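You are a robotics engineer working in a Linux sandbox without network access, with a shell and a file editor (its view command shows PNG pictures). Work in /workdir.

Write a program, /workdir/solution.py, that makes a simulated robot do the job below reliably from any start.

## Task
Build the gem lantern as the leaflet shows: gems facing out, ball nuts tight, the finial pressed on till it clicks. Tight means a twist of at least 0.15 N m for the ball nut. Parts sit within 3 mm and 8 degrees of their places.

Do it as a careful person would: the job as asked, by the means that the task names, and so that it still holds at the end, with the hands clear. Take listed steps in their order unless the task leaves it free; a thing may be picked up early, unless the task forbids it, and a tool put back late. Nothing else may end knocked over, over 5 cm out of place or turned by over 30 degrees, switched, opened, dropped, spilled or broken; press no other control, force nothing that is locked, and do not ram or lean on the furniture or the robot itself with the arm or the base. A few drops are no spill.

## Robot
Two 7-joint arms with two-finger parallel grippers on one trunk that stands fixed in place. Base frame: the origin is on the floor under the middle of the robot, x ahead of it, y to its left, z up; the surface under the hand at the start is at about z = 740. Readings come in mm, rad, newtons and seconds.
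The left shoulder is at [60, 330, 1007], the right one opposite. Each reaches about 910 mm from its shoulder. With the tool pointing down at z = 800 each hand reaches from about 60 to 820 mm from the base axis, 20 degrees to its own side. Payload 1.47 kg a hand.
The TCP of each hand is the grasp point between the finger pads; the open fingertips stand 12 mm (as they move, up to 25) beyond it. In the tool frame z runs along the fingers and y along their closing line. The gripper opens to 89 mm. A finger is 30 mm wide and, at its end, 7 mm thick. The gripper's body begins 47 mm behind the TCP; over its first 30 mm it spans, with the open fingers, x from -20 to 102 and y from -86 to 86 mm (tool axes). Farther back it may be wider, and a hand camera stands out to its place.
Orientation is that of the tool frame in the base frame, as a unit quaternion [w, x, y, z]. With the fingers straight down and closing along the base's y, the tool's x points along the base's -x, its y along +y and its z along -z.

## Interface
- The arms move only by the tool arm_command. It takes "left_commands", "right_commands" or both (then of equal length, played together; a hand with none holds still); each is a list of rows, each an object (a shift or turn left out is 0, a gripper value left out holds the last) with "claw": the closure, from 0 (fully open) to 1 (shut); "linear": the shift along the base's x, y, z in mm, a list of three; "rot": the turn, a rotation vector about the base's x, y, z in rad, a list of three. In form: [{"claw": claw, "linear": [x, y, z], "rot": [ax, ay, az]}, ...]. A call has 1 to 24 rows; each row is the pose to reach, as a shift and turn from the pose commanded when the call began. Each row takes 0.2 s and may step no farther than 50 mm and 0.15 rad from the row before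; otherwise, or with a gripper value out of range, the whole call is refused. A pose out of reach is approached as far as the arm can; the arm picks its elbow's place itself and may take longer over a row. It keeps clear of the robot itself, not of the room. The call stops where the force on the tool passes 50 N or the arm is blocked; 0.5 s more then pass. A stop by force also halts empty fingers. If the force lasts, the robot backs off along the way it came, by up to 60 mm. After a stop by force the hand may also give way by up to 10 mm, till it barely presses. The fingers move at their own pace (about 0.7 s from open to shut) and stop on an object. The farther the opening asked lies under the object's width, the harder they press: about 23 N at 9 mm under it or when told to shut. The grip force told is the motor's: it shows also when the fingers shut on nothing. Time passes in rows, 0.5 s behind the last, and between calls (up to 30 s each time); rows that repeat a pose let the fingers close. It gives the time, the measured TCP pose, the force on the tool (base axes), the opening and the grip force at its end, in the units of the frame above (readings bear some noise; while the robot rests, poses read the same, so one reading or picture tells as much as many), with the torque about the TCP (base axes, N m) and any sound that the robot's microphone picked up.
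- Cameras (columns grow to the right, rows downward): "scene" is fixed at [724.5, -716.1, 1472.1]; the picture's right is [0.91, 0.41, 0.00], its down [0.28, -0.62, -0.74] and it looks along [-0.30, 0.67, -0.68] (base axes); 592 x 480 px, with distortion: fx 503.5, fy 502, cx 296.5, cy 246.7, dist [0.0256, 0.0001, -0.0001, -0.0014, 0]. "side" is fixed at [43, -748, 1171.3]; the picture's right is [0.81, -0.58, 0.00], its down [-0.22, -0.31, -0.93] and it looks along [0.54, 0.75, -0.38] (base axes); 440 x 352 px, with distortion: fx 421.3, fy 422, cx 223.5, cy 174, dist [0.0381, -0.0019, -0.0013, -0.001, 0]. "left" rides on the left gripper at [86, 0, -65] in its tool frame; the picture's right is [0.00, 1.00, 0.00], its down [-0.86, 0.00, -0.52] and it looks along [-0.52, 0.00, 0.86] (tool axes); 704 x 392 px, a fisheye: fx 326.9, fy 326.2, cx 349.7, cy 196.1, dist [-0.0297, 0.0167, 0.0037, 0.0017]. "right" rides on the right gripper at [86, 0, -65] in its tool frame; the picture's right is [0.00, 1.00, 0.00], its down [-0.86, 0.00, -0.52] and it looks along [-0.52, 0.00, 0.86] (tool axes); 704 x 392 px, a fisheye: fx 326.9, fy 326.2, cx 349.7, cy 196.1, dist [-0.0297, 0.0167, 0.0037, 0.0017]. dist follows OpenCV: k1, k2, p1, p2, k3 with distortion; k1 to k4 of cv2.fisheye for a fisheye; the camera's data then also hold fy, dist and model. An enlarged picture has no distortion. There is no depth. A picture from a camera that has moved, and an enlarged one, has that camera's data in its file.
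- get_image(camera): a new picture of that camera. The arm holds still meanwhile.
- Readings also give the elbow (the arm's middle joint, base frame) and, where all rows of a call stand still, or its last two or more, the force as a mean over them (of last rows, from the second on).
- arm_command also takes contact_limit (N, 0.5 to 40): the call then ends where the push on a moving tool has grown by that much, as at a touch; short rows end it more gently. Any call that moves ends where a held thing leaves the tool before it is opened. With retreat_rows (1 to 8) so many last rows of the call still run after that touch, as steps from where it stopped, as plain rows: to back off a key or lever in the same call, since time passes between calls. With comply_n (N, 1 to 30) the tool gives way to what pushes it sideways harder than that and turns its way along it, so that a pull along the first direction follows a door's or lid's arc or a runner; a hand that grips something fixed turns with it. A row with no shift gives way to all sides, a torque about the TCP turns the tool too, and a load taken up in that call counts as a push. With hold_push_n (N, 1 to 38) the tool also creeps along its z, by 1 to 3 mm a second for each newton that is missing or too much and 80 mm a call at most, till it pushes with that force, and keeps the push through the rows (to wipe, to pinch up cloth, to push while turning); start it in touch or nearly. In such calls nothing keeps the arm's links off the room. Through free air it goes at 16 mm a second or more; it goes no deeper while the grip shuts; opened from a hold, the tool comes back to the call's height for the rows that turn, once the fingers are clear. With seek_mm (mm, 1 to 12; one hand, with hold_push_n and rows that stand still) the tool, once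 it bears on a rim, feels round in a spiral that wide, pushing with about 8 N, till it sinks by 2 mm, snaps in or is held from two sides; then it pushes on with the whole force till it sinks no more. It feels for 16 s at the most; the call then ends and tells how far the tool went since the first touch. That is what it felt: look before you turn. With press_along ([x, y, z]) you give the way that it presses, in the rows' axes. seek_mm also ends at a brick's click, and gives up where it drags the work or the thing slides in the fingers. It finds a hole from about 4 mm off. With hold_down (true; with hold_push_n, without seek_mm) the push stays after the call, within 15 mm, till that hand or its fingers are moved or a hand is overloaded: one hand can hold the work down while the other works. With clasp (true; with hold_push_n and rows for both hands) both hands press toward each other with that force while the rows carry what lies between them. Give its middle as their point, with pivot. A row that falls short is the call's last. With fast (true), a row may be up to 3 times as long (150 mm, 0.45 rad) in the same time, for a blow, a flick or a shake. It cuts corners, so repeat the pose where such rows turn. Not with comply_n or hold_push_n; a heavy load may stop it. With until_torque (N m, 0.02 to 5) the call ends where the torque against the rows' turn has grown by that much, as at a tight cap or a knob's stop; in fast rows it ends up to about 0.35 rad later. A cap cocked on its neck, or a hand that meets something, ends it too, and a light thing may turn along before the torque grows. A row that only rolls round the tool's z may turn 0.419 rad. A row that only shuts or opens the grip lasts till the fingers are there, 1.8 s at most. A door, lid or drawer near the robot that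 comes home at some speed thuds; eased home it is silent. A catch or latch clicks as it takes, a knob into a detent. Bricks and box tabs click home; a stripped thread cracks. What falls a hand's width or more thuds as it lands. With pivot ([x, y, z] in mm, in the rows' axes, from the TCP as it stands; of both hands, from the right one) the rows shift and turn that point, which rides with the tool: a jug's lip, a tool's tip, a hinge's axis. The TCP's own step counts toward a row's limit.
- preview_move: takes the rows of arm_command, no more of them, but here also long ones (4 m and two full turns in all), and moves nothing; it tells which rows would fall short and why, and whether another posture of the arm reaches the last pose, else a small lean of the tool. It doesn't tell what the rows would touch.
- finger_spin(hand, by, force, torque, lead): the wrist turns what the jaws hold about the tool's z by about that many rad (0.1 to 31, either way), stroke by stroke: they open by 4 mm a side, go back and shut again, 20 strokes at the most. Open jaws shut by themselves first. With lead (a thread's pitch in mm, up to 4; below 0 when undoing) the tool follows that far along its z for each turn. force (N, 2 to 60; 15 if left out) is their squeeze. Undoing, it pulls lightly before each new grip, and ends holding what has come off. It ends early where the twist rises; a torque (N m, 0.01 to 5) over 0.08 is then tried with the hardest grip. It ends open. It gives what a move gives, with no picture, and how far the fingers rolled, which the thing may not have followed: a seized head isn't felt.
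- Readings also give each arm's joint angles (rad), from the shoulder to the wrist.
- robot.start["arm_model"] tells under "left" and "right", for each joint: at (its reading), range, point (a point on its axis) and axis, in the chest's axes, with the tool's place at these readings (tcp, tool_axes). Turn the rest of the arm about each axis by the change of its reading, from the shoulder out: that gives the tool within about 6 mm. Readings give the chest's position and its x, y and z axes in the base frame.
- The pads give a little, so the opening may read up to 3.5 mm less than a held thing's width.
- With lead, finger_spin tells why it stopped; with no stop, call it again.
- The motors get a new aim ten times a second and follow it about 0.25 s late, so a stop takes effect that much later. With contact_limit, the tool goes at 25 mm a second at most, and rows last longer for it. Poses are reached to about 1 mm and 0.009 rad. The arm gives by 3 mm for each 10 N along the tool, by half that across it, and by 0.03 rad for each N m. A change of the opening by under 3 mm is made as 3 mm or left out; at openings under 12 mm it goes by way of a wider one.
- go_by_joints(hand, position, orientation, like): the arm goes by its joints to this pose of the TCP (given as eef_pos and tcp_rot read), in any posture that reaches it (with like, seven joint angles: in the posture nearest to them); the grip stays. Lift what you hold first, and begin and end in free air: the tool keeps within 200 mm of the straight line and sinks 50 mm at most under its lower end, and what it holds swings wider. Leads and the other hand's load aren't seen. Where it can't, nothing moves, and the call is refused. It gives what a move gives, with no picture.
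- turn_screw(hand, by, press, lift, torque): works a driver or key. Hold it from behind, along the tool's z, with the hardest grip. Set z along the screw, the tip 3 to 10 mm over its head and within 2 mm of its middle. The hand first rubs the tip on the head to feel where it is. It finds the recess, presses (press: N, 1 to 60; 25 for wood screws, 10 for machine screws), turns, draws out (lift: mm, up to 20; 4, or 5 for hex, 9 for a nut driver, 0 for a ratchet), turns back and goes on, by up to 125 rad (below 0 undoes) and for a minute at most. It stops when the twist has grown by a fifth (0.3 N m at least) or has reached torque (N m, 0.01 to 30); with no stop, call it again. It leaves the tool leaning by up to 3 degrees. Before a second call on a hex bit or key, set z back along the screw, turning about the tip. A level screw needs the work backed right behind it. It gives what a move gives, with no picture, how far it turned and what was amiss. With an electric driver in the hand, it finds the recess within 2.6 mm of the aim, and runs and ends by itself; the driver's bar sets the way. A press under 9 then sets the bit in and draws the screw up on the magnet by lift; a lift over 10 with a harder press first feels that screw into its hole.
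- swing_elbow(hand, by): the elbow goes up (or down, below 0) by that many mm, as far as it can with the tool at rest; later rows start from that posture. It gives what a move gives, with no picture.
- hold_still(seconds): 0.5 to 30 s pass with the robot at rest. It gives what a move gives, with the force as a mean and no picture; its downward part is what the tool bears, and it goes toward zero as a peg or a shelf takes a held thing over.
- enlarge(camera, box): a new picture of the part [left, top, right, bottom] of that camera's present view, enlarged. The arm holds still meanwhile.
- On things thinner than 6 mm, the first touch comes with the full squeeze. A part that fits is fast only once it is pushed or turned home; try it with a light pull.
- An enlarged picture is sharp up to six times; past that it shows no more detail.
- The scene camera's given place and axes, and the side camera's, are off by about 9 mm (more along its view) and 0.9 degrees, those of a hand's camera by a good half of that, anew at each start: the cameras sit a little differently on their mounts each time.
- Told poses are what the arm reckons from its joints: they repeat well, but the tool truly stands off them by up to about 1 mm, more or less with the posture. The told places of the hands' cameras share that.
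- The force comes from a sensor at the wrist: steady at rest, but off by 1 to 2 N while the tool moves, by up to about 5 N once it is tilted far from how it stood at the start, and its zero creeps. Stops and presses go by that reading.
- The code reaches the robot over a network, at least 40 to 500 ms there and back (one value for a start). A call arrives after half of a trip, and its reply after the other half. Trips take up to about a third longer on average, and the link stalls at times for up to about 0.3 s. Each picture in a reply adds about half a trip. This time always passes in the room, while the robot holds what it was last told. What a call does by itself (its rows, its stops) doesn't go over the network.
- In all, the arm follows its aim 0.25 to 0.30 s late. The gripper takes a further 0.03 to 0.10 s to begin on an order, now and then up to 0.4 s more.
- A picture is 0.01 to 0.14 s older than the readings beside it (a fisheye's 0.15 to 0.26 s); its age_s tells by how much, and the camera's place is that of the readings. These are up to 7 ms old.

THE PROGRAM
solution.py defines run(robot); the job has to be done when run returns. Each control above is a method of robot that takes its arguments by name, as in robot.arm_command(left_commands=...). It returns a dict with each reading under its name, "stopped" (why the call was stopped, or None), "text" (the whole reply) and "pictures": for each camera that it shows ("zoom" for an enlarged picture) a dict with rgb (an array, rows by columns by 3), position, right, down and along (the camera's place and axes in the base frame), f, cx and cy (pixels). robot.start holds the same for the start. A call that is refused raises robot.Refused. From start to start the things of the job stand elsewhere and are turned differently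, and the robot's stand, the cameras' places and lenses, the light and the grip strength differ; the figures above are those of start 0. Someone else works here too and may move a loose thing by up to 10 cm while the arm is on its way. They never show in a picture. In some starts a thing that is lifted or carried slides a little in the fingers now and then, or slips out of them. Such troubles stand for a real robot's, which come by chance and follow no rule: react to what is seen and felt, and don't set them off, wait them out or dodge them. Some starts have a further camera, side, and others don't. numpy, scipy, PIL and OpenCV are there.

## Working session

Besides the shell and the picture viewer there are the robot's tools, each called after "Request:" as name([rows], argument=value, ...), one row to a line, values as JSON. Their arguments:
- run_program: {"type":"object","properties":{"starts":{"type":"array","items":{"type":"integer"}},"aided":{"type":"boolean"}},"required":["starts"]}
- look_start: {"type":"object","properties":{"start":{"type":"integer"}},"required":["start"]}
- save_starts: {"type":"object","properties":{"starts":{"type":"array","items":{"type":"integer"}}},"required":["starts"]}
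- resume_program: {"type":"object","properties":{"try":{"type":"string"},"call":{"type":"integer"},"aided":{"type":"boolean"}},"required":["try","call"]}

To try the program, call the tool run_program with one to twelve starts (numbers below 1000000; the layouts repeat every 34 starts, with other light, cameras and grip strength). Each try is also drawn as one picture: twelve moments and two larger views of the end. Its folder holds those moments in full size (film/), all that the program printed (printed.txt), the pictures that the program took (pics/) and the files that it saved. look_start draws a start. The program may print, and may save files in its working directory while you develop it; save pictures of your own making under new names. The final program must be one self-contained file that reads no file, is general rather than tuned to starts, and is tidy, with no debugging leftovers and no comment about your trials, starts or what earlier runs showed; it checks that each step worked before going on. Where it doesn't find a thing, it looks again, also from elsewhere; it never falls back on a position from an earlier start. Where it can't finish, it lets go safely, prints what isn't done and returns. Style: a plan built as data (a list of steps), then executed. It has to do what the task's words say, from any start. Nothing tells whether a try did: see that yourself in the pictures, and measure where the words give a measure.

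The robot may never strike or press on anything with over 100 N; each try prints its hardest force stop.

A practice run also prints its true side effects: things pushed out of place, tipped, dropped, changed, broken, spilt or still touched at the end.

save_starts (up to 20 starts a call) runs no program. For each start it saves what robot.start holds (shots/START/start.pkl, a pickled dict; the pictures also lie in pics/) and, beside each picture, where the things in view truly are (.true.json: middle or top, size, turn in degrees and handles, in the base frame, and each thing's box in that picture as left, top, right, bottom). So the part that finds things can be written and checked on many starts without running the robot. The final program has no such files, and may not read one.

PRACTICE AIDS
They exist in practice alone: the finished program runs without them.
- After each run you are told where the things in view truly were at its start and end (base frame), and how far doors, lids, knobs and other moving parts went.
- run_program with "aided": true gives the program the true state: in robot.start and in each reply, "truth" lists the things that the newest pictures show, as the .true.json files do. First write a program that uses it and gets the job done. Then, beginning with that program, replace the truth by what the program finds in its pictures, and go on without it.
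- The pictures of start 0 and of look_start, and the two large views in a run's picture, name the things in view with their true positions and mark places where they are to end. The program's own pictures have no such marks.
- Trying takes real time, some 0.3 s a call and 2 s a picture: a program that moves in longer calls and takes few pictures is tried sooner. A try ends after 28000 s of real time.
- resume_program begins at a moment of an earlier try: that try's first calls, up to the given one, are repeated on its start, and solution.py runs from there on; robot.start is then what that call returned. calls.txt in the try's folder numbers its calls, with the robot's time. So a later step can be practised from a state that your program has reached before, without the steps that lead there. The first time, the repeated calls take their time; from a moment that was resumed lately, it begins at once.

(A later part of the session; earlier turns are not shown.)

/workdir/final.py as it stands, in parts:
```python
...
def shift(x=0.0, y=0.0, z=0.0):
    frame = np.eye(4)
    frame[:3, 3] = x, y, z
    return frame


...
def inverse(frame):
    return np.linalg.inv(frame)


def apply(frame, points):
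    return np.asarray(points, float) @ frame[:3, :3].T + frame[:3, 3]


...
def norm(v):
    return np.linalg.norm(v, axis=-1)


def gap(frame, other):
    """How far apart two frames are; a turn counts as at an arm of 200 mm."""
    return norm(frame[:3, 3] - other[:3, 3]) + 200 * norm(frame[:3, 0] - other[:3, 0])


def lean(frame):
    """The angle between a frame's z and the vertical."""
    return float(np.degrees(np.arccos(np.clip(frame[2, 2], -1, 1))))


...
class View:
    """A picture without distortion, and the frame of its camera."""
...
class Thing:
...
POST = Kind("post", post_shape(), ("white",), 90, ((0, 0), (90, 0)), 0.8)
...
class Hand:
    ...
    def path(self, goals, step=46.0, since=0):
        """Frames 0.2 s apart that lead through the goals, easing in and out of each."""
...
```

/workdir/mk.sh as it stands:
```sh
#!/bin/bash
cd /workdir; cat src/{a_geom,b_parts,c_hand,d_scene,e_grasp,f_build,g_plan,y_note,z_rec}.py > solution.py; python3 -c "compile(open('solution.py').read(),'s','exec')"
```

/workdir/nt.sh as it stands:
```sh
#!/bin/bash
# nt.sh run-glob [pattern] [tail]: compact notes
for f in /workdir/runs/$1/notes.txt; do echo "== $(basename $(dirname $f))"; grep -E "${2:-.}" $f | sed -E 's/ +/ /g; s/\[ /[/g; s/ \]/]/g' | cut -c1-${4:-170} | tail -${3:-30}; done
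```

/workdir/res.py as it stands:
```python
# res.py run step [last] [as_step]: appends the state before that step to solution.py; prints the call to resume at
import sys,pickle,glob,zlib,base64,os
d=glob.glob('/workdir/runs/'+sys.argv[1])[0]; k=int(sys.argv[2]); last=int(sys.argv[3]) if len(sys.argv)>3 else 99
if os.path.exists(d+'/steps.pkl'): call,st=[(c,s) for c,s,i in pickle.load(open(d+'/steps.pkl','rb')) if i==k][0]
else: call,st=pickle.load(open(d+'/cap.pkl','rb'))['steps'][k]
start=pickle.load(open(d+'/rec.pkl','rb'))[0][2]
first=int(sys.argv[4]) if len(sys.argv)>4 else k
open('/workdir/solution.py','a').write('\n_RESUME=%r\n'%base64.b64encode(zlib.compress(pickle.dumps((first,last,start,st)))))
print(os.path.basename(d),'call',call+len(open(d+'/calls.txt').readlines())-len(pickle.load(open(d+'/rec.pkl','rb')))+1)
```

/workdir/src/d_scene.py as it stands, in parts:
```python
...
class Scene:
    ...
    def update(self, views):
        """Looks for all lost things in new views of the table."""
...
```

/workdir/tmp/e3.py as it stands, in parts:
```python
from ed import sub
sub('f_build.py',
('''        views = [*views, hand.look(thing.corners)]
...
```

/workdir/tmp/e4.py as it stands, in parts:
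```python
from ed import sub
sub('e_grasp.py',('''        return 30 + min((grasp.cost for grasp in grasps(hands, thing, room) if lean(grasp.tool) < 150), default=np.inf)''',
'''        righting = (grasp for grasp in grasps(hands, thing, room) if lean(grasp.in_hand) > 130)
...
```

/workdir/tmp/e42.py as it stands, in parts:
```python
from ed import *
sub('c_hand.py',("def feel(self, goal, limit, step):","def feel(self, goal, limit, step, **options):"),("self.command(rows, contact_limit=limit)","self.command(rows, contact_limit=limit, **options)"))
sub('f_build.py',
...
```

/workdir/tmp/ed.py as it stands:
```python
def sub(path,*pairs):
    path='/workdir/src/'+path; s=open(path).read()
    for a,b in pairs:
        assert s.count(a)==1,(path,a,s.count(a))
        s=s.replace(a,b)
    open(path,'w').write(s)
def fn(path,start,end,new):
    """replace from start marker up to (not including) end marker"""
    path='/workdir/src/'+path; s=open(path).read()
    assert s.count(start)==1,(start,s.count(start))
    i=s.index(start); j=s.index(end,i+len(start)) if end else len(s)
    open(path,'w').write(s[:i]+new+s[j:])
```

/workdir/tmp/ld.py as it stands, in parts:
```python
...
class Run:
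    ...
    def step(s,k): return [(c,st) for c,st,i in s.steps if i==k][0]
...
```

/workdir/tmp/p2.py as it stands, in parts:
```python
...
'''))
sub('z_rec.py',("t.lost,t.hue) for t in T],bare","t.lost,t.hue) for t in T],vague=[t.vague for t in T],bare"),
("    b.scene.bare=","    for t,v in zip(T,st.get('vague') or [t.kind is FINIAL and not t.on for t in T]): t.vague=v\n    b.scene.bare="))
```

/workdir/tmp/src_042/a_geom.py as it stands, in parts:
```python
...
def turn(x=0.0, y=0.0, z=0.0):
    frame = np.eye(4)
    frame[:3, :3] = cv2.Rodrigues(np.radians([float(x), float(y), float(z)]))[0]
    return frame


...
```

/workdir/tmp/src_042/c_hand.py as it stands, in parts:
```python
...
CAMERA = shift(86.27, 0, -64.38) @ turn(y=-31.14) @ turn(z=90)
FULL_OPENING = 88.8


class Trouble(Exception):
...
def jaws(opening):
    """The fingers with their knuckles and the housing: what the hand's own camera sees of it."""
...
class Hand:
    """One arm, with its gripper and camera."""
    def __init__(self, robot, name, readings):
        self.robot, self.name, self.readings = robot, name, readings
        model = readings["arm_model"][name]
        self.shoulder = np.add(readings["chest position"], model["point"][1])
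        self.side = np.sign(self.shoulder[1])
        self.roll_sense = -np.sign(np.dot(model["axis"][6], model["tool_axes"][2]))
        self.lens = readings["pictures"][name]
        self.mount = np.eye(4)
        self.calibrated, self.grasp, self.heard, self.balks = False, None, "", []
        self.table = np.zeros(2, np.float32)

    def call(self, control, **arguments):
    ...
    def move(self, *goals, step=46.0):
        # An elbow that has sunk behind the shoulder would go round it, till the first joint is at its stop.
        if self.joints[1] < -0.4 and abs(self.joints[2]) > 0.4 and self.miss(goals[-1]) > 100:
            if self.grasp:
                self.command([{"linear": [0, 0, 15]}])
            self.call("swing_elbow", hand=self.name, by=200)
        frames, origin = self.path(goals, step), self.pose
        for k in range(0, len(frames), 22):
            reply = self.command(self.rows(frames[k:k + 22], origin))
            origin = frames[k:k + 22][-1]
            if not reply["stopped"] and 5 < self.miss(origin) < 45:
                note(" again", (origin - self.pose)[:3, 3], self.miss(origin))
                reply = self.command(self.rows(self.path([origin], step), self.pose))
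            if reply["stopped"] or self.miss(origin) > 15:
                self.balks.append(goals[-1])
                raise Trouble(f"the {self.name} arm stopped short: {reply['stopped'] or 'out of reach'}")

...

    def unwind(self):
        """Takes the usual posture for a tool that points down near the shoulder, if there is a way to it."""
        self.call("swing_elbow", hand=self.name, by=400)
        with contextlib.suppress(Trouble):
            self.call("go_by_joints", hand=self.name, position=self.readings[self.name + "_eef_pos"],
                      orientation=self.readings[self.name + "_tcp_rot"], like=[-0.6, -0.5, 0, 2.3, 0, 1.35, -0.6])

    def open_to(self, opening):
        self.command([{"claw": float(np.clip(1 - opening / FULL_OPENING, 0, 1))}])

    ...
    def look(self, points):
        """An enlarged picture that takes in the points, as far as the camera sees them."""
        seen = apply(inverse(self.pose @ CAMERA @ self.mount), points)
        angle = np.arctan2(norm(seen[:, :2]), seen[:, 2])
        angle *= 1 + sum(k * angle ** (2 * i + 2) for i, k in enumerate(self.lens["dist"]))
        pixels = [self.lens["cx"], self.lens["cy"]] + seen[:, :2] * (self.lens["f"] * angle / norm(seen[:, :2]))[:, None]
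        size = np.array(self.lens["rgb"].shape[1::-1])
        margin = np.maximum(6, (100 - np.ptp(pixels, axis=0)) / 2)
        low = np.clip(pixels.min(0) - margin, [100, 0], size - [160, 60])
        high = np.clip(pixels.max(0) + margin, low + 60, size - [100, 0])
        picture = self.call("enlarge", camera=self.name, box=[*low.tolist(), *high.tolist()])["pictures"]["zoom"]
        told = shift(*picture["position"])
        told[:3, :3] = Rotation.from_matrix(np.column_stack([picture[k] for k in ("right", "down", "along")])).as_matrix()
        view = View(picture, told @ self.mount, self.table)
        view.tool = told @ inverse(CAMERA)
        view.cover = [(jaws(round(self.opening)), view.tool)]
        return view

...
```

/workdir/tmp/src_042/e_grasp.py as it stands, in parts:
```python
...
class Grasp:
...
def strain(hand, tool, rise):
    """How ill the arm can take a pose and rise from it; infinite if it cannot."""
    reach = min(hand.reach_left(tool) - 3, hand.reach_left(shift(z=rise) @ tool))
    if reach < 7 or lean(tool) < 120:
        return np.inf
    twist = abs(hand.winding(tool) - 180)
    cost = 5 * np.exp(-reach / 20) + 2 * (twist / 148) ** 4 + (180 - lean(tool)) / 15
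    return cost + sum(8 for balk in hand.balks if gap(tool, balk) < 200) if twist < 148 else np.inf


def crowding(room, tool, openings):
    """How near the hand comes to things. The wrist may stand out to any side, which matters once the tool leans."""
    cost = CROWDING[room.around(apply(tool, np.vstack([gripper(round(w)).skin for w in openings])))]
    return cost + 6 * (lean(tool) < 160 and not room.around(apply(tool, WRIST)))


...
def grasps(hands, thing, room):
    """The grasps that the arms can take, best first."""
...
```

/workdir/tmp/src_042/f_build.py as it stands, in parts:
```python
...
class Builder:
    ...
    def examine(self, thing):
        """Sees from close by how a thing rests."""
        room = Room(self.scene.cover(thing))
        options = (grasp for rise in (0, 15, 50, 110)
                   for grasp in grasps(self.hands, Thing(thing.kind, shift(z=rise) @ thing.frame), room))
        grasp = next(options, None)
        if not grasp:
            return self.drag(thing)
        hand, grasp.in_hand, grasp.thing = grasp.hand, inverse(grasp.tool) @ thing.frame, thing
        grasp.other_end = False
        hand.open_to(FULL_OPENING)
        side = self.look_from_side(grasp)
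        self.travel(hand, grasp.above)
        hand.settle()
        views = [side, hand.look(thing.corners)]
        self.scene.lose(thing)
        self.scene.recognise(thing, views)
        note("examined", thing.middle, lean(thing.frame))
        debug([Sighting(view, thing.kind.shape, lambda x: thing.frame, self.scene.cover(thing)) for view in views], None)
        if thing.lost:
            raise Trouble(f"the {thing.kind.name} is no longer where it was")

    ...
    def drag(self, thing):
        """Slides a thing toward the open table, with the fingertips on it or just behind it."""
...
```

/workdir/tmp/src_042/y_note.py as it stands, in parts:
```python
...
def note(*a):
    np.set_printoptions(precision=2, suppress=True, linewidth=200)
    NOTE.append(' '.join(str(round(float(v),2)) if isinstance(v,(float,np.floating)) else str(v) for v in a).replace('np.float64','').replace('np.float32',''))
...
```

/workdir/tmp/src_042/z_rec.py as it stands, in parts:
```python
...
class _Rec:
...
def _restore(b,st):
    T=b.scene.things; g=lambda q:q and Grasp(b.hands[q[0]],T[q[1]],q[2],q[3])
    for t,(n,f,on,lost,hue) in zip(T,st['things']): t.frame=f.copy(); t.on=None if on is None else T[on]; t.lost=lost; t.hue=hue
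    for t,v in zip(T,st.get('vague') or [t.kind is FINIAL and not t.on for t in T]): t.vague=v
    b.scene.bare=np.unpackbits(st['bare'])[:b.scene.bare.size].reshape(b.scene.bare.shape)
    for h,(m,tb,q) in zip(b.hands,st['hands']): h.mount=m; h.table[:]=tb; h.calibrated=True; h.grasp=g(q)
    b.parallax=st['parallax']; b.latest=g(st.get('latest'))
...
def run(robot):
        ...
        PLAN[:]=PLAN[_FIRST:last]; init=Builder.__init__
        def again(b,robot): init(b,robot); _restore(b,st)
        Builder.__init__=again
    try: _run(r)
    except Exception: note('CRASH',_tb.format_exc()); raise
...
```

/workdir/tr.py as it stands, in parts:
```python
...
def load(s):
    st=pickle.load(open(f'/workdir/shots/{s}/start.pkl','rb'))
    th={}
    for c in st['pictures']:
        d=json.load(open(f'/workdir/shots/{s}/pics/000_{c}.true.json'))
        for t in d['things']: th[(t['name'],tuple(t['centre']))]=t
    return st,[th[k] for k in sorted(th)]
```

```bash
cd /workdir/tmp; cat > c5.py <<'E'
from ld import *
import os
np.set_printoptions(precision=2,suppress=True,linewidth=200)
def told(p):
    f=S.shift(*p['position']); f[:3,:3]=Rotation.from_matrix(np.column_stack([p[k] for k in ('right','down','along')])).as_matrix(); return f
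def pose(r,h):
    f=S.shift(*r[h+'_eef_pos']); f[:3,:3]=Rotation.from_quat(np.roll(r[h+'_tcp_rot'],-1)).as_matrix(); return f
def six(m): return np.r_[m[:3,3],Rotation.from_matrix(m[:3,:3]).as_rotvec(degrees=True)]
rows=[]; seen=set()
for d in sorted(glob.glob('/workdir/runs/0[234][0-9]_*'))[::-1]:
    n=d.split('start')[1]
    if not os.path.exists(d+'/rec.pkl') or n in seen: continue
    L=pickle.load(open(d+'/rec.pkl','rb')); r=L[0][2]
    if r['t']>0: continue
    seen.add(n)
    for h in ('left','right'):
        a=six(S.inverse(S.CAMERA)@S.inverse(pose(r,h))@told(r['pictures'][h])); zs=[]; last=r
        for nm,k,q in L[1:200]:
            if isinstance(q,dict) and h+'_eef_pos' in q: last=q
            if nm=='enlarge' and k['camera']==h: zs.append(six(S.inverse(S.CAMERA)@S.inverse(pose(last,h))@told(q['pictures']['zoom'])))
        if zs: rows.append((np.linalg.norm(a[:3]),d[-12:],h,a,np.median(zs,0),np.std(zs,0)))
rows.sort(key=lambda r:-r[0]); print(len(rows))
for r in rows[:10]: print(*r[1:])
A=np.array([r[3] for r in rows[10:]]); print(A.mean(0),A.std(0)); A=np.array([r[4] for r in rows[10:]]); print(A.mean(0),A.std(0))
print(r_:=pickle.load(open('/workdir/runs/045_start556/rec.pkl','rb'))[0][2]['pictures']['right'])
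print([k for k in L[20][2]], [ (nm,list(q)) for nm,k,q in L if nm=='enlarge'][0])
E
python3 c5.py
```

```text
270
045_start556 right [-0.4  -0.26  8.11 -0.04  0.01 -0.03] [ 0.24  0.01  7.79  0.03  0.02 -0.06] [0.19 0.16 0.19 0.05 0.05 0.03]
020_start120 left [ 0.   -2.81 -0.15  0.05  0.05 -0.03] [ 0.12 -1.66  0.29 -0.03  0.03 -0.09] [0.28 0.24 0.15 0.05 0.04 0.02]
036_start359 left [-0.23 -0.02  2.05 -0.07 -0.02 -0.07] [ 0.46 -0.15  2.03  0.06 -0.01 -0.02] [0.23 0.17 0.16 0.05 0.04 0.05]
036_start366 right [-0.4  -1.88 -0.23 -0.05 -0.08 -0.03] [-0.04 -2.36 -0.32  0.04  0.03 -0.02] [0.31 0.19 0.15 0.03 0.06 0.04]
034_start249 left [ 0.07 -1.58 -0.16  0.02 -0.07  0.11] [-0.06 -0.44  0.26 -0.02 -0.04  0.12] [0.24 0.16 0.15 0.04 0.05 0.03]
035_start334 left [ 0.38 -1.29 -0.19 -0.03  0.08 -0.04] [-0.31 -1.32  0.15  0.06 -0.02 -0.07] [0.25 0.26 0.28 0.05 0.06 0.05]
039_start433 right [-0.2  -0.12  1.3   0.09 -0.06  0.01] [ 0.14  0.23  1.8  -0.06 -0.03  0.06] [0.18 0.24 0.16 0.03 0.04 0.03]
034_start256 right [ 0.5   0.12  1.1   0.03  0.01 -0.01] [-0.36 -0.09  0.88 -0.03 -0.01 -0.01] [0.11 0.18 0.16 0.06 0.04 0.03]
026_start147 left [ 0.7  -0.82  0.27 -0.04  0.13  0.04] [-0.41 -1.42 -0.02  0.06 -0.11 -0.04] [0.32 0.16 0.18 0.05 0.05 0.05]
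026_start145 left [ 0.53 -0.82 -0.05  0.03  0.08 -0.04] [-0.48 -0.21  0.21 -0.01  0.01 -0.02] [0.19 0.45 0.27 0.04 0.05 0.05]
[ 0.02 -0.08 -0.02 -0.01 -0.    0.  ] [0.37 0.35 0.26 0.06 0.06 0.07]
[-0.02 -0.02  0.02  0.   -0.    0.  ] [0.31 0.27 0.22 0.04 0.05 0.05]
{'position': array([ 362.8, -127.2, 1046.2]), 'right': array([-0.,  1., -0.]), 'down': array([0.86, 0.  , 0.52]), 'along': array([ 0.52,  0.  , -0.86]), 'f': 326.9, 'cx': 349.7, 'cy': 196.1, 'fy': 326.2, 'dist': array([-0.03,  0.02,  0.  ,  0.  ]), 'model': 'fisheye', 'age_s': 0.192, 'rgb': (392, 704, 3)}
['stopped', 'text', '1.22 times; it has an f, cx and cy of its own', 'pictures'] ('enlarge', ['stopped', 'text', '2.73 times; it has an f, cx and cy of its own', 'pictures'])
```

```bash
cd /workdir/tmp; python3 - <<'E'
from ed import sub
sub('c_hand.py',('''        self.mount = np.eye(4)
        self.calibrated''','''        self.mount = np.eye(4)
        self.told_camera = shift(*apply(inverse(self.pose), self.lens["position"]) - CAMERA[:3, 3]) @ CAMERA
        self.calibrated'''),
('''        view = View(picture, told @ self.mount, self.table)
        view.tool = told @ inverse(CAMERA)
        view.cover = [(jaws(round(self.opening)), view.tool)]
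''','''        tool = told @ inverse(self.told_camera)
        view = View(picture, tool @ CAMERA @ self.mount, self.table)
        view.tool, view.cover = tool, [(jaws(round(self.opening)), tool)]
'''),
('''                self.balks.append(goals[-1])
''','''                self.balks += [goals[-1]] * (2 if reply["stopped"] else 1)
'''))
sub('e_grasp.py',('''    if reach < 7 or lean(tool) < 120:
        return np.inf
''','''    balks = sum(gap(tool, balk) < 200 for balk in hand.balks)
    if reach < 7 or lean(tool) < 120 or balks > 3:
        return np.inf
'''),('''    return cost + sum(8 for balk in hand.balks if gap(tool, balk) < 200) if twist < 148 else np.inf
''','''    return cost + 8 * balks if twist < 148 else np.inf
'''))
sub('f_build.py',('''        options = (grasp for rise in (0, 15, 50, 110)
                   for grasp in grasps(self.hands, Thing(thing.kind, shift(z=rise) @ thing.frame), room))
        grasp = next(options, None)
        if not grasp:
            return self.drag(thing)
        hand, grasp.in_hand, grasp.thing = grasp.hand, inverse(grasp.tool) @ thing.frame, thing
        grasp.other_end = False
        hand.open_to''','''        options = (Grasp(grasp.hand, thing, inverse(grasp.tool) @ thing.frame, grasp.width) for rise in (0, 15, 50, 110)
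                   for grasp in grasps(self.hands, Thing(thing.kind, shift(z=rise) @ thing.frame), room))
        grasp = next((grasp for grasp in options if crowding(room, grasp.above, [FULL_OPENING]) < 1), None)
        if not grasp:
            return self.drag(thing)
        hand = grasp.hand
        hand.open_to'''))
sub('z_rec.py',('''def again(b,robot): init(b,robot); _restore(b,st)''','''def again(b,robot):
            init(b,robot); _restore(b,st)
            for h in b.hands: h.told_camera=Hand(None,h.name,start).told_camera'''))
E
cd ..; cat > solution.py <<'E'
import numpy as np
from scipy.spatial.transform import Rotation as R
def quat(yaw,pitch=0):
    return np.roll((R.from_euler('z',yaw,degrees=True)*R.from_euler('y',pitch+180,degrees=True)).as_quat(),1).tolist()
def run(robot):
    s=robot.start; print(s['left_eef_pos'],s['left_joint angles'])
    like=[-0.6,-0.5,0,2.3,0,1.35,-0.6]
    for pos,yaw,pitch in [([450,520,1046],180,0),([330,520,1046],180,0),([550,420,1046],180,0),([450,520,1150],180,0),([450,330,1046],180,0),([450,520,960],180,0),([450,520,1046],120,0),([450,520,1046],240,0),([600,520,1046],180,-40),([700,520,1100],180,-60)]:
        try:
            r=robot.go_by_joints(hand='left',position=pos,orientation=quat(yaw,pitch),like=like); print('OK',pos,yaw,pitch,r['left_joint angles'],r['left_eef_pos'],r['stopped']); break
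        except robot.Refused as e: print('no',pos,yaw,pitch,e)
E
```

```text
(no output)
```

Request:
resume_program(try="045_start547", call=441, aided=true)

```text
start 547: the program ran to its end; ended at 781 s after 10 calls; force stops 0; side effects: ln post is still touched; picture: runs/046_start547/film.png
truly, at the start (base frame, mm): lantern base middle [623.0, 104.0, 804.0], turned 175.0 degrees; grooved post middle [437.0, 366.0, 802.0], turned -80.0 degrees; gem pane middle [557.0, 247.0, 793.0], turned -92.0 degrees; grooved post middle [488.0, 375.0, 802.0], turned -80.0 degrees; gem pane middle [605.0, 245.0, 793.0], turned -92.0 degrees; grooved post middle [539.0, 384.0, 802.0], turned -80.0 degrees; gem pane middle [701.0, 242.0, 793.0], turned -92.0 degrees; grooved post middle [590.0, 393.0, 802.0], turned -80.0 degrees; gem pane middle [653.0, 243.0, 793.0], turned -92.0 degrees; votive holder middle [390.0, -127.0, 756.0], turned 144.0 degrees; votive candle middle [501.0, 57.0, 779.0], turned -45.0 degrees; lantern top middle [517.0, -81.0, 749.0], turned 27.0 degrees; lantern dome middle [770.0, -182.0, 762.0], turned 11.0 degrees; ball nut middle [397.0, -309.0, 752.0], turned 28.0 degrees; ball nut middle [642.0, -171.0, 752.0], turned -82.0 degrees; ball nut middle [484.0, -201.0, 752.0], turned 40.0 degrees
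truly, at the end (base frame, mm): lantern base middle [623.0, 104.0, 804.0], turned 175.0 degrees; grooved post middle [454.0, 520.0, 1008.0], turned -89.0 degrees; gem pane middle [557.0, 247.0, 793.0], turned -92.0 degrees; grooved post middle [583.0, 151.0, 804.0], turned -95.0 degrees; gem pane middle [605.0, 245.0, 793.0], turned -92.0 degrees; grooved post middle [576.0, 63.0, 804.0], turned -95.0 degrees; gem pane middle [701.0, 242.0, 793.0], turned -92.0 degrees; grooved post middle [663.0, 56.0, 804.0], turned -95.0 degrees; gem pane middle [653.0, 243.0, 793.0], turned -92.0 degrees; votive holder middle [624.0, 103.0, 774.0], turned 167.0 degrees; votive candle middle [623.0, 103.0, 801.0], turned -20.0 degrees; lantern top middle [517.0, -81.0, 749.0], turned 27.0 degrees; lantern dome middle [770.0, -182.0, 762.0], turned 11.0 degrees; ball nut middle [397.0, -309.0, 752.0], turned 28.0 degrees; ball nut middle [642.0, -171.0, 752.0], turned -82.0 degrees; ball nut middle [484.0, -201.0, 752.0], turned 40.0 degrees
[450.2, 520.0, 1045.9] [-1.208, 0.764, 1.461, 1.374, 2.379, -1.634, -2.995]
no [450, 520, 1046] 180 0 it found no way there; nothing moved
no [330, 520, 1046] 180 0 it found no way there; nothing moved
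no [550, 420, 1046] 180 0 it found no way there; nothing moved
no [450, 520, 1150] 180 0 it found no way there; nothing moved
no [450, 330, 1046] 180 0 it found no way there; nothing moved
no [450, 520, 960] 180 0 it found no way there; nothing moved
no [450, 520, 1046] 120 0 it found no way there; nothing moved
no [450, 520, 1046] 240 0 it found no way there; nothing moved
no [600, 520, 1046] 180 -40 it found no way there; nothing moved
no [700, 520, 1100] 180 -60 it found no way there; nothing moved
```

```bash
cd /workdir; sed -n 1,60p src/a_geom.py; cd tmp; python3 - <<'E'
from ed import sub,fn
sub('c_hand.py',('''FULL_OPENING = 88.8
''','''FULL_OPENING = 88.8
USUAL_POSTURE = [-0.6, -0.5, 0, 2.3, 0, 1.35, -0.6]
'''),
('''        model = readings["arm_model"][name]
''','''        self.model = model = readings["arm_model"][name]
'''))
fn('c_hand.py','    def unwind(self):','    def open_to(','''    def frame_at(self, joints):
        """The tool's frame at these joint angles."""
        model, arm, tool = self.model, shift(*self.readings["chest position"]), shift(*self.model["tcp"])
        tool[:3, :3] = np.transpose(model["tool_axes"])
        for change, point, axis in zip(np.subtract(joints, model["at"]), model["point"], model["axis"]):
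            arm = arm @ shift(*point) @ turn(*np.multiply(axis, np.degrees(change))) @ inverse(shift(*point))
        return arm @ tool

    def unwind(self):
        """Takes the usual posture for a tool that points down near the shoulder, by stages if there is no direct way."""
        self.call("swing_elbow", hand=self.name, by=400)
        goal = self.pose
        for stages in (1, 4):
            postures = np.linspace(self.joints, USUAL_POSTURE, stages + 1)[1:]
            frames = [*map(self.frame_at, postures[:-1]), goal]
            note(" unwind", stages, [f[:3, 3].round() for f in frames])
            if all(frame[2, 3] > goal[2, 3] - 60 for frame in frames):
                with contextlib.suppress(Trouble):
                    for frame, posture in zip(frames, postures):
                        self.call("go_by_joints", hand=self.name, position=frame[:3, 3].tolist(), like=posture.tolist(),
                                  orientation=np.roll(Rotation.from_matrix(frame[:3, :3]).as_quat(), 1).tolist())
                    return

''')
E
cd ..; ./mk.sh; cd tmp; cat > u1.py <<'E'
from ld import *
import os
np.set_printoptions(precision=0,suppress=True,linewidth=200)
for d in sorted(glob.glob('/workdir/runs/04[15]_*'))+sorted(glob.glob('/workdir/runs/03[5679]_*')):
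    L=pickle.load(open(d+'/rec.pkl','rb'))
    for i,(n,k,r) in enumerate(L):
        if n=='go_by_joints':
            h=S.Hand(None,k['hand'],{**L[0][2]}); h.readings.update({a:b for a,b in L[i-1][2].items() if a!='pictures'})
            q=np.linspace(h.joints,S.USUAL_POSTURE,5)
            print(d[-12:],k['hand'],'REF' if isinstance(r,str) else 'ok',np.round(h.joints,1).tolist(),round(S.gap(h.frame_at(h.joints),h.pose)),[h.frame_at(j)[:3,3].round().astype(int).tolist() for j in q])
E
python3 u1.py > u1.txt; grep -c ok u1.txt; grep REF u1.txt | cut -c1-220; grep ok u1.txt | shuf -n 6 | cut -c1-220
```

```text
"""Builds the gem lantern with two arms, by fitting models of its parts to pictures."""
import contextlib
import functools
import itertools
from dataclasses import dataclass, field

import cv2
import numpy as np
from scipy import ndimage
from scipy.spatial import ConvexHull, cKDTree
from scipy.spatial.transform import Rotation


# ---------------------------------------------------------------- frames (mm, degrees)

def shift(x=0.0, y=0.0, z=0.0):
    frame = np.eye(4)
    frame[:3, 3] = x, y, z
    return frame


def turn(x=0.0, y=0.0, z=0.0):
    frame = np.eye(4)
    frame[:3, :3] = cv2.Rodrigues(np.radians([float(x), float(y), float(z)]))[0]
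    return frame


def nudge(v):
    return shift(*v[:3]) @ turn(*v[3:6])


def inverse(frame):
    return np.linalg.inv(frame)


def apply(frame, points):
    return np.asarray(points, float) @ frame[:3, :3].T + frame[:3, 3]


def wrap(angle, period=360.0):
    return (angle + period / 2) % period - period / 2


def heading(v):
    return float(np.degrees(np.arctan2(v[1], v[0])))


def unit(degrees):
    return np.array([np.cos(np.radians(degrees)), np.sin(np.radians(degrees)), 0.0])


def norm(v):
    return np.linalg.norm(v, axis=-1)


def gap(frame, other):
    """How far apart two frames are; a turn counts as at an arm of 200 mm."""
    return norm(frame[:3, 3] - other[:3, 3]) + 200 * norm(frame[:3, 0] - other[:3, 0])


29
041_start484 left REF [-2.6, 0.3, 2.3, 2.0, -0.2, 1.3, -0.3] 1 [[450, 519, 1043], [418, 518, 952], [381, 528, 945], [355, 530, 993], [333, 517, 1040]]
041_start490 left REF [2.2, 0.2, -2.7, 2.0, 0.1, 1.3, -0.5] 1 [[450, 519, 1047], [418, 520, 951], [393, 508, 939], [369, 509, 992], [333, 517, 1040]]
041_start496 right REF [2.1, 0.2, -2.6, 2.0, 0.1, 1.3, -0.5] 2 [[451, -519, 1047], [419, -520, 952], [393, -508, 942], [369, -509, 993], [333, -516, 1039]]
045_start547 left REF [-1.2, 0.8, 1.5, 1.4, 2.4, -1.6, -3.0] 1 [[450, 520, 1046], [605, 622, 1094], [690, 564, 1189], [600, 498, 1126], [333, 517, 1040]]
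035_start306 left REF [-3.0, 0.6, 2.5, 2.3, -0.3, 1.4, -0.3] 1 [[330, 520, 1043], [332, 491, 913], [307, 502, 876], [316, 526, 937], [333, 516, 1039]]
037_start396 right REF [2.1, 0.2, -2.6, 2.0, 0.1, 1.3, -0.5] 1 [[449, -520, 1046], [417, -521, 951], [392, -509, 941], [369, -509, 993], [333, -517, 1040]]
037_start401 right REF [-2.9, 0.2, 2.5, 2.0, -0.1, 1.3, -0.3] 1 [[450, -520, 1046], [418, -520, 952], [380, -530, 944], [355, -531, 994], [333, -517, 1040]]
039_start414 right REF [2.1, 0.2, -2.6, 2.0, 0.1, 1.3, -0.5] 1 [[450, -520, 1047], [418, -521, 951], [393, -508, 939], [369, -509, 992], [333, -517, 1040]]
039_start414 right ok [2.2, 0.5, -2.9, 2.3, 0.1, 1.4, -0.7] 0 [[330, -519, 1047], [313, -529, 927], [313, -503, 879], [337, -499, 939], [333, -517, 1040]]
039_start430 right ok [-3.1, 0.6, 2.6, 2.3, -0.3, 1.4, -0.3] 0 [[330, -520, 1045], [333, -493, 917], [308, -504, 877], [316, -527, 938], [333, -517, 1039]]
041_start496 right ok [-3.0, 0.6, 2.6, 2.3, -0.3, 1.4, -0.3] 0 [[330, -520, 1045], [332, -491, 915], [307, -502, 876], [316, -526, 937], [333, -516, 1039]]
036_start366 right ok [-3.0, 0.6, 2.6, 2.3, -0.3, 1.4, -0.3] 1 [[330, -520, 1045], [333, -492, 915], [308, -503, 877], [316, -526, 938], [333, -517, 1039]]
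035_start334 left ok [2.2, 0.5, -2.9, 2.3, 0.1, 1.4, -0.8] 1 [[330, 520, 1045], [313, 529, 926], [312, 503, 878], [337, 500, 938], [333, 517, 1040]]
041_start481 left ok [0.8, 0.2, -1.6, 1.8, -2.9, -1.3, 2.3] 1 [[330, 519, 1046], [539, 537, 1074], [559, 669, 1171], [434, 701, 1124], [333, 517, 1040]]
```

```bash
cd /workdir; ./mk.sh; python3 res.py 045_start547 8 9
```

```text
045_start547 call 409
```

Request:
resume_program(try="045_start547", call=409, aided=true)

```text
start 547: the program ran to its end; ended at 818 s after 58 calls; force stops 0; side effects: ln post is still touched; picture: runs/047_start547/film.png
truly, at the start (base frame, mm): lantern base middle [623.0, 104.0, 804.0], turned 175.0 degrees; grooved post middle [437.0, 366.0, 802.0], turned -80.0 degrees; gem pane middle [557.0, 247.0, 793.0], turned -92.0 degrees; grooved post middle [488.0, 375.0, 802.0], turned -80.0 degrees; gem pane middle [605.0, 245.0, 793.0], turned -92.0 degrees; grooved post middle [539.0, 384.0, 802.0], turned -80.0 degrees; gem pane middle [701.0, 242.0, 793.0], turned -92.0 degrees; grooved post middle [590.0, 393.0, 802.0], turned -80.0 degrees; gem pane middle [653.0, 243.0, 793.0], turned -92.0 degrees; votive holder middle [390.0, -127.0, 756.0], turned 144.0 degrees; votive candle middle [501.0, 57.0, 779.0], turned -45.0 degrees; lantern top middle [517.0, -81.0, 749.0], turned 27.0 degrees; lantern dome middle [770.0, -182.0, 762.0], turned 11.0 degrees; ball nut middle [397.0, -309.0, 752.0], turned 28.0 degrees; ball nut middle [642.0, -171.0, 752.0], turned -82.0 degrees; ball nut middle [484.0, -201.0, 752.0], turned 40.0 degrees
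truly, at the end (base frame, mm): lantern base middle [623.0, 104.0, 804.0], turned 175.0 degrees; grooved post middle [447.0, 164.0, 964.0], turned -163.0 degrees; gem pane middle [557.0, 247.0, 793.0], turned -92.0 degrees; grooved post middle [583.0, 151.0, 804.0], turned -95.0 degrees; gem pane middle [605.0, 245.0, 793.0], turned -92.0 degrees; grooved post middle [576.0, 63.0, 804.0], turned -95.0 degrees; gem pane middle [701.0, 242.0, 793.0], turned -92.0 degrees; grooved post middle [663.0, 56.0, 804.0], turned -95.0 degrees; gem pane middle [653.0, 243.0, 793.0], turned -92.0 degrees; votive holder middle [624.0, 103.0, 774.0], turned 167.0 degrees; votive candle middle [623.0, 103.0, 801.0], turned -20.0 degrees; lantern top middle [517.0, -81.0, 749.0], turned 27.0 degrees; lantern dome middle [770.0, -182.0, 762.0], turned 11.0 degrees; ball nut middle [397.0, -309.0, 752.0], turned 28.0 degrees; ball nut middle [642.0, -171.0, 752.0], turned -82.0 degrees; ball nut middle [484.0, -201.0, 752.0], turned 40.0 degrees
While trying to fit a post: the left arm stopped short: out of reach.
While trying to fit a post: the left arm stopped short: out of reach.
While trying to fit a post: the left arm stopped short: out of reach.
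While trying to fit a post: the left arm stopped short: out of reach.
While trying to fit a post: the left arm stopped short: out of reach.
While trying to fit a post: the left arm stopped short: out of reach.
While trying to fit a post: the left arm stopped short: out of reach.
While trying to fit a post: the left arm stopped short: out of reach.
While trying to fit a post: the left arm stopped short: out of reach.
While trying to fit a post: the left arm stopped short: out of reach.
While trying to fit a post: the left arm stopped short: out of reach.
While trying to fit a post: the left arm stopped short: out of reach.
Not done: fit a post
While trying to fit a post: the left arm stopped short: out of reach.
While trying to fit a post: the left arm stopped short: out of reach.
While trying to fit a post: the left arm stopped short: out of reach.
While trying to fit a post: the left arm stopped short: out of reach.
While trying to fit a post: the left arm stopped short: out of reach.
While trying to fit a post: the left arm stopped short: out of reach.
While trying to fit a post: the left arm stopped short: out of reach.
While trying to fit a post: the left arm stopped short: out of reach.
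While trying to fit a post: the left arm stopped short: out of reach.
While trying to fit a post: the left arm stopped short: out of reach.
While trying to fit a post: the left arm stopped short: out of reach.
While trying to fit a post: the left arm stopped short: out of reach.
```

```bash
cd /workdir; ./nt.sh 047_start547 "." 30 200; sed -n 628,634p runs/045_start569/calls.txt; ./mk.sh; cd tmp; cat > r569.py <<'E'
from ld import *
import zlib,base64
R=Run('045_start569'); st=R.step(8)[1]; T=st['things']
k=[i for i,t in enumerate(T) if t[0]=='post' and T[t[2]][0]=='post rack'][0]
f=S.shift(662,61,749)@S.turn(z=90)@S.turn(y=90)
T[k]=('post',f,None,False,None); st['vague'][k]=True
print(S.apply(f,S.POST.shape.middle))
open('/workdir/solution.py','a').write('\n_RESUME=%r\n'%base64.b64encode(zlib.compress(pickle.dumps((8,9,R.log[0][2],st)))))
E
python3 r569.py
```

```text
== 047_start547
 inland 1.0 []
 unwind 1 [array([450., 520., 1046.])]
 unwind 4 [array([605., 623., 1093.]), array([690., 565., 1188.]), array([600., 499., 1125.]), array([450., 520., 1046.])]
TROUBLE 788.5 the left arm stopped short: out of reach 
plan post 13.13 ('left', 18, 55) (array([428., 28.]), 0)
TROUBLE 791.2 the left arm stopped short: out of reach 
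TROUBLE 792.2 the left arm stopped short: out of reach 
TROUBLE 793.4 the left arm stopped short: out of reach 
TROUBLE 794.5 the left arm stopped short: out of reach 
TROUBLE 795.7 the left arm stopped short: out of reach 
TROUBLE 796.8 the left arm stopped short: out of reach 
TROUBLE 798.0 the left arm stopped short: out of reach 
TROUBLE 799.1 the left arm stopped short: out of reach 
TROUBLE 800.3 the left arm stopped short: out of reach 
TROUBLE 801.4 the left arm stopped short: out of reach 
TROUBLE 802.6 the left arm stopped short: out of reach 
STEP 9 46 fit_part 17
plan post 13.14 ('left', 18, 55) (array([430., 28.]), 0)
TROUBLE 805.5 the left arm stopped short: out of reach 
TROUBLE 806.5 the left arm stopped short: out of reach 
TROUBLE 807.7 the left arm stopped short: out of reach 
TROUBLE 808.9 the left arm stopped short: out of reach 
TROUBLE 810.0 the left arm stopped short: out of reach 
TROUBLE 811.2 the left arm stopped short: out of reach 
TROUBLE 812.3 the left arm stopped short: out of reach 
TROUBLE 813.5 the left arm stopped short: out of reach 
TROUBLE 814.6 the left arm stopped short: out of reach 
TROUBLE 815.8 the left arm stopped short: out of reach 
TROUBLE 816.9 the left arm stopped short: out of reach 
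TROUBLE 817.9 the left arm stopped short: out of reach 
628 1026.1 s enlarge
629 1028.1 s arm_command
630 1029.2 s hold_still
631 1029.3 s enlarge
632 1033.4 s arm_command
633 1044.4 s arm_command
634 1046.5 s swing_elbow
[662. 111. 749.]
```

Request:
resume_program(try="045_start569", call=631, aided=true)

```text
start 569: the program ran to its end; ended at 1169 s after 77 calls; force stops 0; side effects: none; picture: runs/048_start569/film.png
truly, at the start (base frame, mm): lantern base middle [559.0, 123.0, 804.0], turned -3.0 degrees; grooved post middle [591.0, 435.0, 802.0], turned -88.0 degrees; gem pane middle [556.0, 342.0, 793.0], turned -120.0 degrees; grooved post middle [643.0, 437.0, 802.0], turned -88.0 degrees; gem pane middle [598.0, 318.0, 793.0], turned -120.0 degrees; grooved post middle [695.0, 439.0, 802.0], turned -88.0 degrees; gem pane middle [681.0, 270.0, 793.0], turned -120.0 degrees; grooved post middle [747.0, 442.0, 802.0], turned -88.0 degrees; gem pane middle [639.0, 294.0, 793.0], turned -120.0 degrees; votive holder middle [688.0, 129.0, 756.0], turned -16.0 degrees; votive candle middle [723.0, -261.0, 779.0], turned -15.0 degrees; lantern top middle [550.0, -65.0, 749.0], turned 120.0 degrees; lantern dome middle [452.0, -281.0, 762.0], turned 96.0 degrees; ball nut middle [746.0, -71.0, 752.0], turned -169.0 degrees; ball nut middle [428.0, 8.0, 752.0], turned 117.0 degrees; ball nut middle [667.0, -46.0, 752.0], turned -57.0 degrees
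truly, at the end (base frame, mm): lantern base middle [559.0, 122.0, 804.0], turned -3.0 degrees; grooved post middle [517.0, 168.0, 804.0], turned -93.0 degrees; gem pane middle [556.0, 342.0, 793.0], turned -120.0 degrees; grooved post middle [513.0, 81.0, 804.0], turned -92.0 degrees; gem pane middle [598.0, 318.0, 793.0], turned -120.0 degrees; grooved post middle [600.0, 76.0, 804.0], turned -93.0 degrees; gem pane middle [681.0, 270.0, 793.0], turned -120.0 degrees; grooved post middle [605.0, 164.0, 804.0], turned 175.0 degrees; gem pane middle [639.0, 294.0, 793.0], turned -120.0 degrees; votive holder middle [559.0, 123.0, 774.0], turned -19.0 degrees; votive candle middle [559.0, 123.0, 801.0], turned -8.0 degrees; lantern top middle [550.0, -65.0, 749.0], turned 120.0 degrees; lantern dome middle [452.0, -281.0, 762.0], turned 96.0 degrees; ball nut middle [746.0, -69.0, 752.0], turned -169.0 degrees; ball nut middle [428.0, 8.0, 752.0], turned 117.0 degrees; ball nut middle [667.0, -46.0, 752.0], turned -57.0 degrees
The lantern is built.
```

```bash
cd /workdir; ./nt.sh 048_start569 "." 40 170; ./mk.sh; python3 res.py 045_start556 16 20
```

```text
== 048_start569
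STEP 8 0 fit_part 1
plan post 15.29 ('right', 18, 55) (array([468., -182.]), 0)
 side [0, 0, 0, 0, 0, 0, 0, 0, 0, 0]
rests post [(89, (0.89)), (0, (0.32)), (89, (0.89)), (89, (0.32)), (92, (0.18)), (90, (0.24)), (90, (0.97)), (91, (0.29)), (92, (0.19)), (91, (0.22))]
examined [661.59 110.69 748.42] 89.62 d001
plan post 15.27 ('right', 18, 55) (array([468., -182.]), 0)
 side [0, 1, 1, 1, 1, 1, 1, 1, 1, 1]
see post right [662.9 161.86 749.45] [1.32 1.16 1.36] 89.92 0.98 d002
see post right [663.08 161.81 750.03] [0.18 -0.05 0.58] 89.87 0.97 d003
 grip 18.0 [-0.2 -0.5 0.2] 21.5 54.91
 inland 1.0 []
 set post [0.6 -0.54 1.51]
plan post 3.99 ('left', 18, 0) None
 side [0, 0, 0, 0, 0, 0, 0, 0, 0, 0, 0, 0, 0, 0, 0, 0, 0, 0]
rests post [(0, (0.98)), (0, (0.97)), (93, (0.42)), (90, (0.25)), (88, (0.3)), (94, (0.34)), (86, (0.43)), (92, (0.27)), (91, (0.28)), (89, (0.45))]
examined [467.84 -181.82 790.11] 0.0 d004
plan post 3.98 ('left', 18, 0) None
see post left [468.6 -181.37 740.11] [0.76 0.45 0.] 0.0 0.97 d005
see post left [468.85 -181.44 740.5] [0.25 -0.07 0.39] 0.0 0.96 d006
 grip 18.0 [0.5 -0.2 0.9] 24.2 0.11
 inland 1.0 []
 align [0.14 1.49 -0.06 0. 0.03 0.06 -0.16 0.34 -1.52 0.17 -0.92 -1.69 1.08 2.24 0.41] [0.81 0.68 0.89 0.81] d007
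 close [-0.22 -0.2 0.24 0. 0. -0.03 0.03 0.02 0.2 -0.05 0.1 0.03 0.92 2.02 0.49] [0.95 0.95 0.99 0.96] d008
 down post [0. 0.] [0.19 0.37 2.43] [0.3 0.8 3.]
 down post [0.9 0.] [0.49 0.37 2.53] [-1.9 2.4 2.9]
 down post [0.45 0.78] [0.59 0.27 2.23] [-1.3 1. 4.6]
see post left [605.4 164.17 754.53] [-0.18 -0.31 0.53] 0.0 0.97 d009
045_start556 call 722
```

```bash
cd /workdir; python3 - <<'E'
import pickle,numpy as np
L=pickle.load(open('/workdir/runs/047_start547/rec.pkl','rb'))
for i in range(14,42):
    n,k,r=L[i]
    if isinstance(r,str): print(i,n,r,np.round(k['position']),np.round(k['like'],2)); continue
    if 'left_joint angles' in r and n!='hold_still': print(i,n,np.round(r['left_eef_pos']).tolist(),np.round(r['left_joint angles'],2).tolist(),np.round(r['left_elbow']).tolist(),r['stopped'],r['text'].split('chest axes')[1].split('\n',1)[-1][60:300].replace('\n',' | '))
E
```

```text
14 arm_command [330.0, 520.0, 1046.0] [-0.15, -0.55, -0.36, 2.28, -0.18, 1.38, -0.43] [-53.0, 331.0, 1282.0] None 
15 arm_command [452.0, 30.0, 834.0] [-1.08, -0.82, 1.99, 2.67, 0.19, -0.49, 0.92] [-5.0, 105.0, 1191.0] None 
18 arm_command [467.0, 113.0, 809.0] [-1.4, -0.87, 2.1, 2.79, 0.04, -0.85, 0.95] [63.0, 85.0, 1177.0] None 
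21 arm_command [468.0, 113.0, 794.0] [-1.43, -0.91, 2.14, 2.76, 0.04, -0.86, 0.96] [69.0, 78.0, 1165.0] None 
22 arm_command [468.0, 113.0, 773.0] [-1.48, -0.99, 2.21, 2.73, 0.07, -0.9, 1.0] [77.0, 65.0, 1142.0] None 
25 arm_command [468.0, 112.0, 768.0] [-1.48, -1.01, 2.22, 2.72, 0.08, -0.9, 1.0] [77.0, 63.0, 1137.0] None 
26 arm_command [468.0, 112.0, 768.0] [-1.48, -1.01, 2.22, 2.72, 0.08, -0.9, 1.0] [77.0, 63.0, 1137.0] None 
27 arm_command [468.0, 112.0, 784.0] [-1.45, -0.95, 2.17, 2.75, 0.05, -0.88, 0.98] [72.0, 71.0, 1153.0] None 
28 swing_elbow [468.0, 112.0, 784.0] [-1.94, -0.66, 2.7, 2.71, 0.41, -0.98, 0.38] [159.0, 135.0, 1209.0] None 
29 arm_command [450.0, 514.0, 1045.0] [-1.23, 0.81, 1.55, 1.41, 2.32, -1.66, -2.93] [181.0, 514.0, 1207.0] None 
30 arm_command [450.0, 520.0, 1046.0] [-1.22, 0.79, 1.5, 1.38, 2.35, -1.65, -2.97] [183.0, 510.0, 1210.0] None 
31 swing_elbow [450.0, 520.0, 1046.0] [-1.21, 0.76, 1.46, 1.38, 2.38, -1.63, -3.0] [182.0, 505.0, 1214.0] None 
32 go_by_joints it found no way there; nothing moved [ 450.  520. 1046.] [-0.6  -0.5   0.    2.3   0.    1.35 -0.6 ]
33 go_by_joints [605.0, 622.0, 1093.0] [-1.04, 0.43, 1.06, 1.61, 1.8, -0.87, -2.4] [174.0, 432.0, 1262.0] None 
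34 go_by_joints it found no way there; nothing moved [ 690.  565. 1188.] [-0.91  0.13  0.73  1.84  1.19 -0.14 -1.8 ]
35 arm_command [462.0, 135.0, 897.0] [0.27, 0.91, 0.81, 1.44, 2.11, -1.65, -3.06] [293.0, 225.0, 1159.0] None 
36 arm_command [460.0, 136.0, 903.0] [0.27, 0.89, 0.82, 1.45, 2.12, -1.66, -3.06] [291.0, 227.0, 1163.0] None 
37 arm_command [459.0, 137.0, 910.0] [0.26, 0.87, 0.82, 1.46, 2.12, -1.66, -3.06] [289.0, 228.0, 1168.0] None 
38 arm_command [458.0, 137.0, 916.0] [0.26, 0.86, 0.83, 1.47, 2.13, -1.66, -3.06] [287.0, 230.0, 1171.0] None 
39 arm_command [456.0, 138.0, 922.0] [0.26, 0.84, 0.83, 1.48, 2.13, -1.66, -3.05] [284.0, 232.0, 1176.0] None 
40 arm_command [455.0, 138.0, 927.0] [0.25, 0.83, 0.84, 1.49, 2.14, -1.66, -3.06] [282.0, 234.0, 1180.0] None 
41 arm_command [454.0, 139.0, 931.0] [0.24, 0.81, 0.84, 1.5, 2.14, -1.66, -3.05] [280.0, 234.0, 1183.0] None 
```

```bash
cd /workdir; ls; wc -l src/*.py; grep -n "unwind" src/*.py
```

```text
al.py
calls.py
dbg.py
dn.py
fake.py
final.py
jj.py
mk.sh
mkfinal.py
mont.py
nt.sh
pics
replay.py
res.py
runs
shots
slips.py
solution.py
sp.py
src
st.py
start0
tmp
tr.py
   327 src/a_geom.py
   156 src/b_parts.py
   258 src/c_hand.py
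   350 src/d_scene.py
    58 src/devlib.py
    37 src/e1.py
    32 src/e2.py
    24 src/e3.py
    22 src/e4.py
    10 src/e5.py
    14 src/e6.py
    12 src/e7.py
    12 src/e8.py
   199 src/e_grasp.py
   593 src/f_build.py
    47 src/g_plan.py
    28 src/x_drop.py
    19 src/x_slip.py
    14 src/y_note.py
    46 src/z_rec.py
  2258 total
src/c_hand.py:198:    def unwind(self):
src/c_hand.py:205:            note(" unwind", stages, [f[:3, 3].round() for f in frames])
src/f_build.py:86:            hand.unwind()
```

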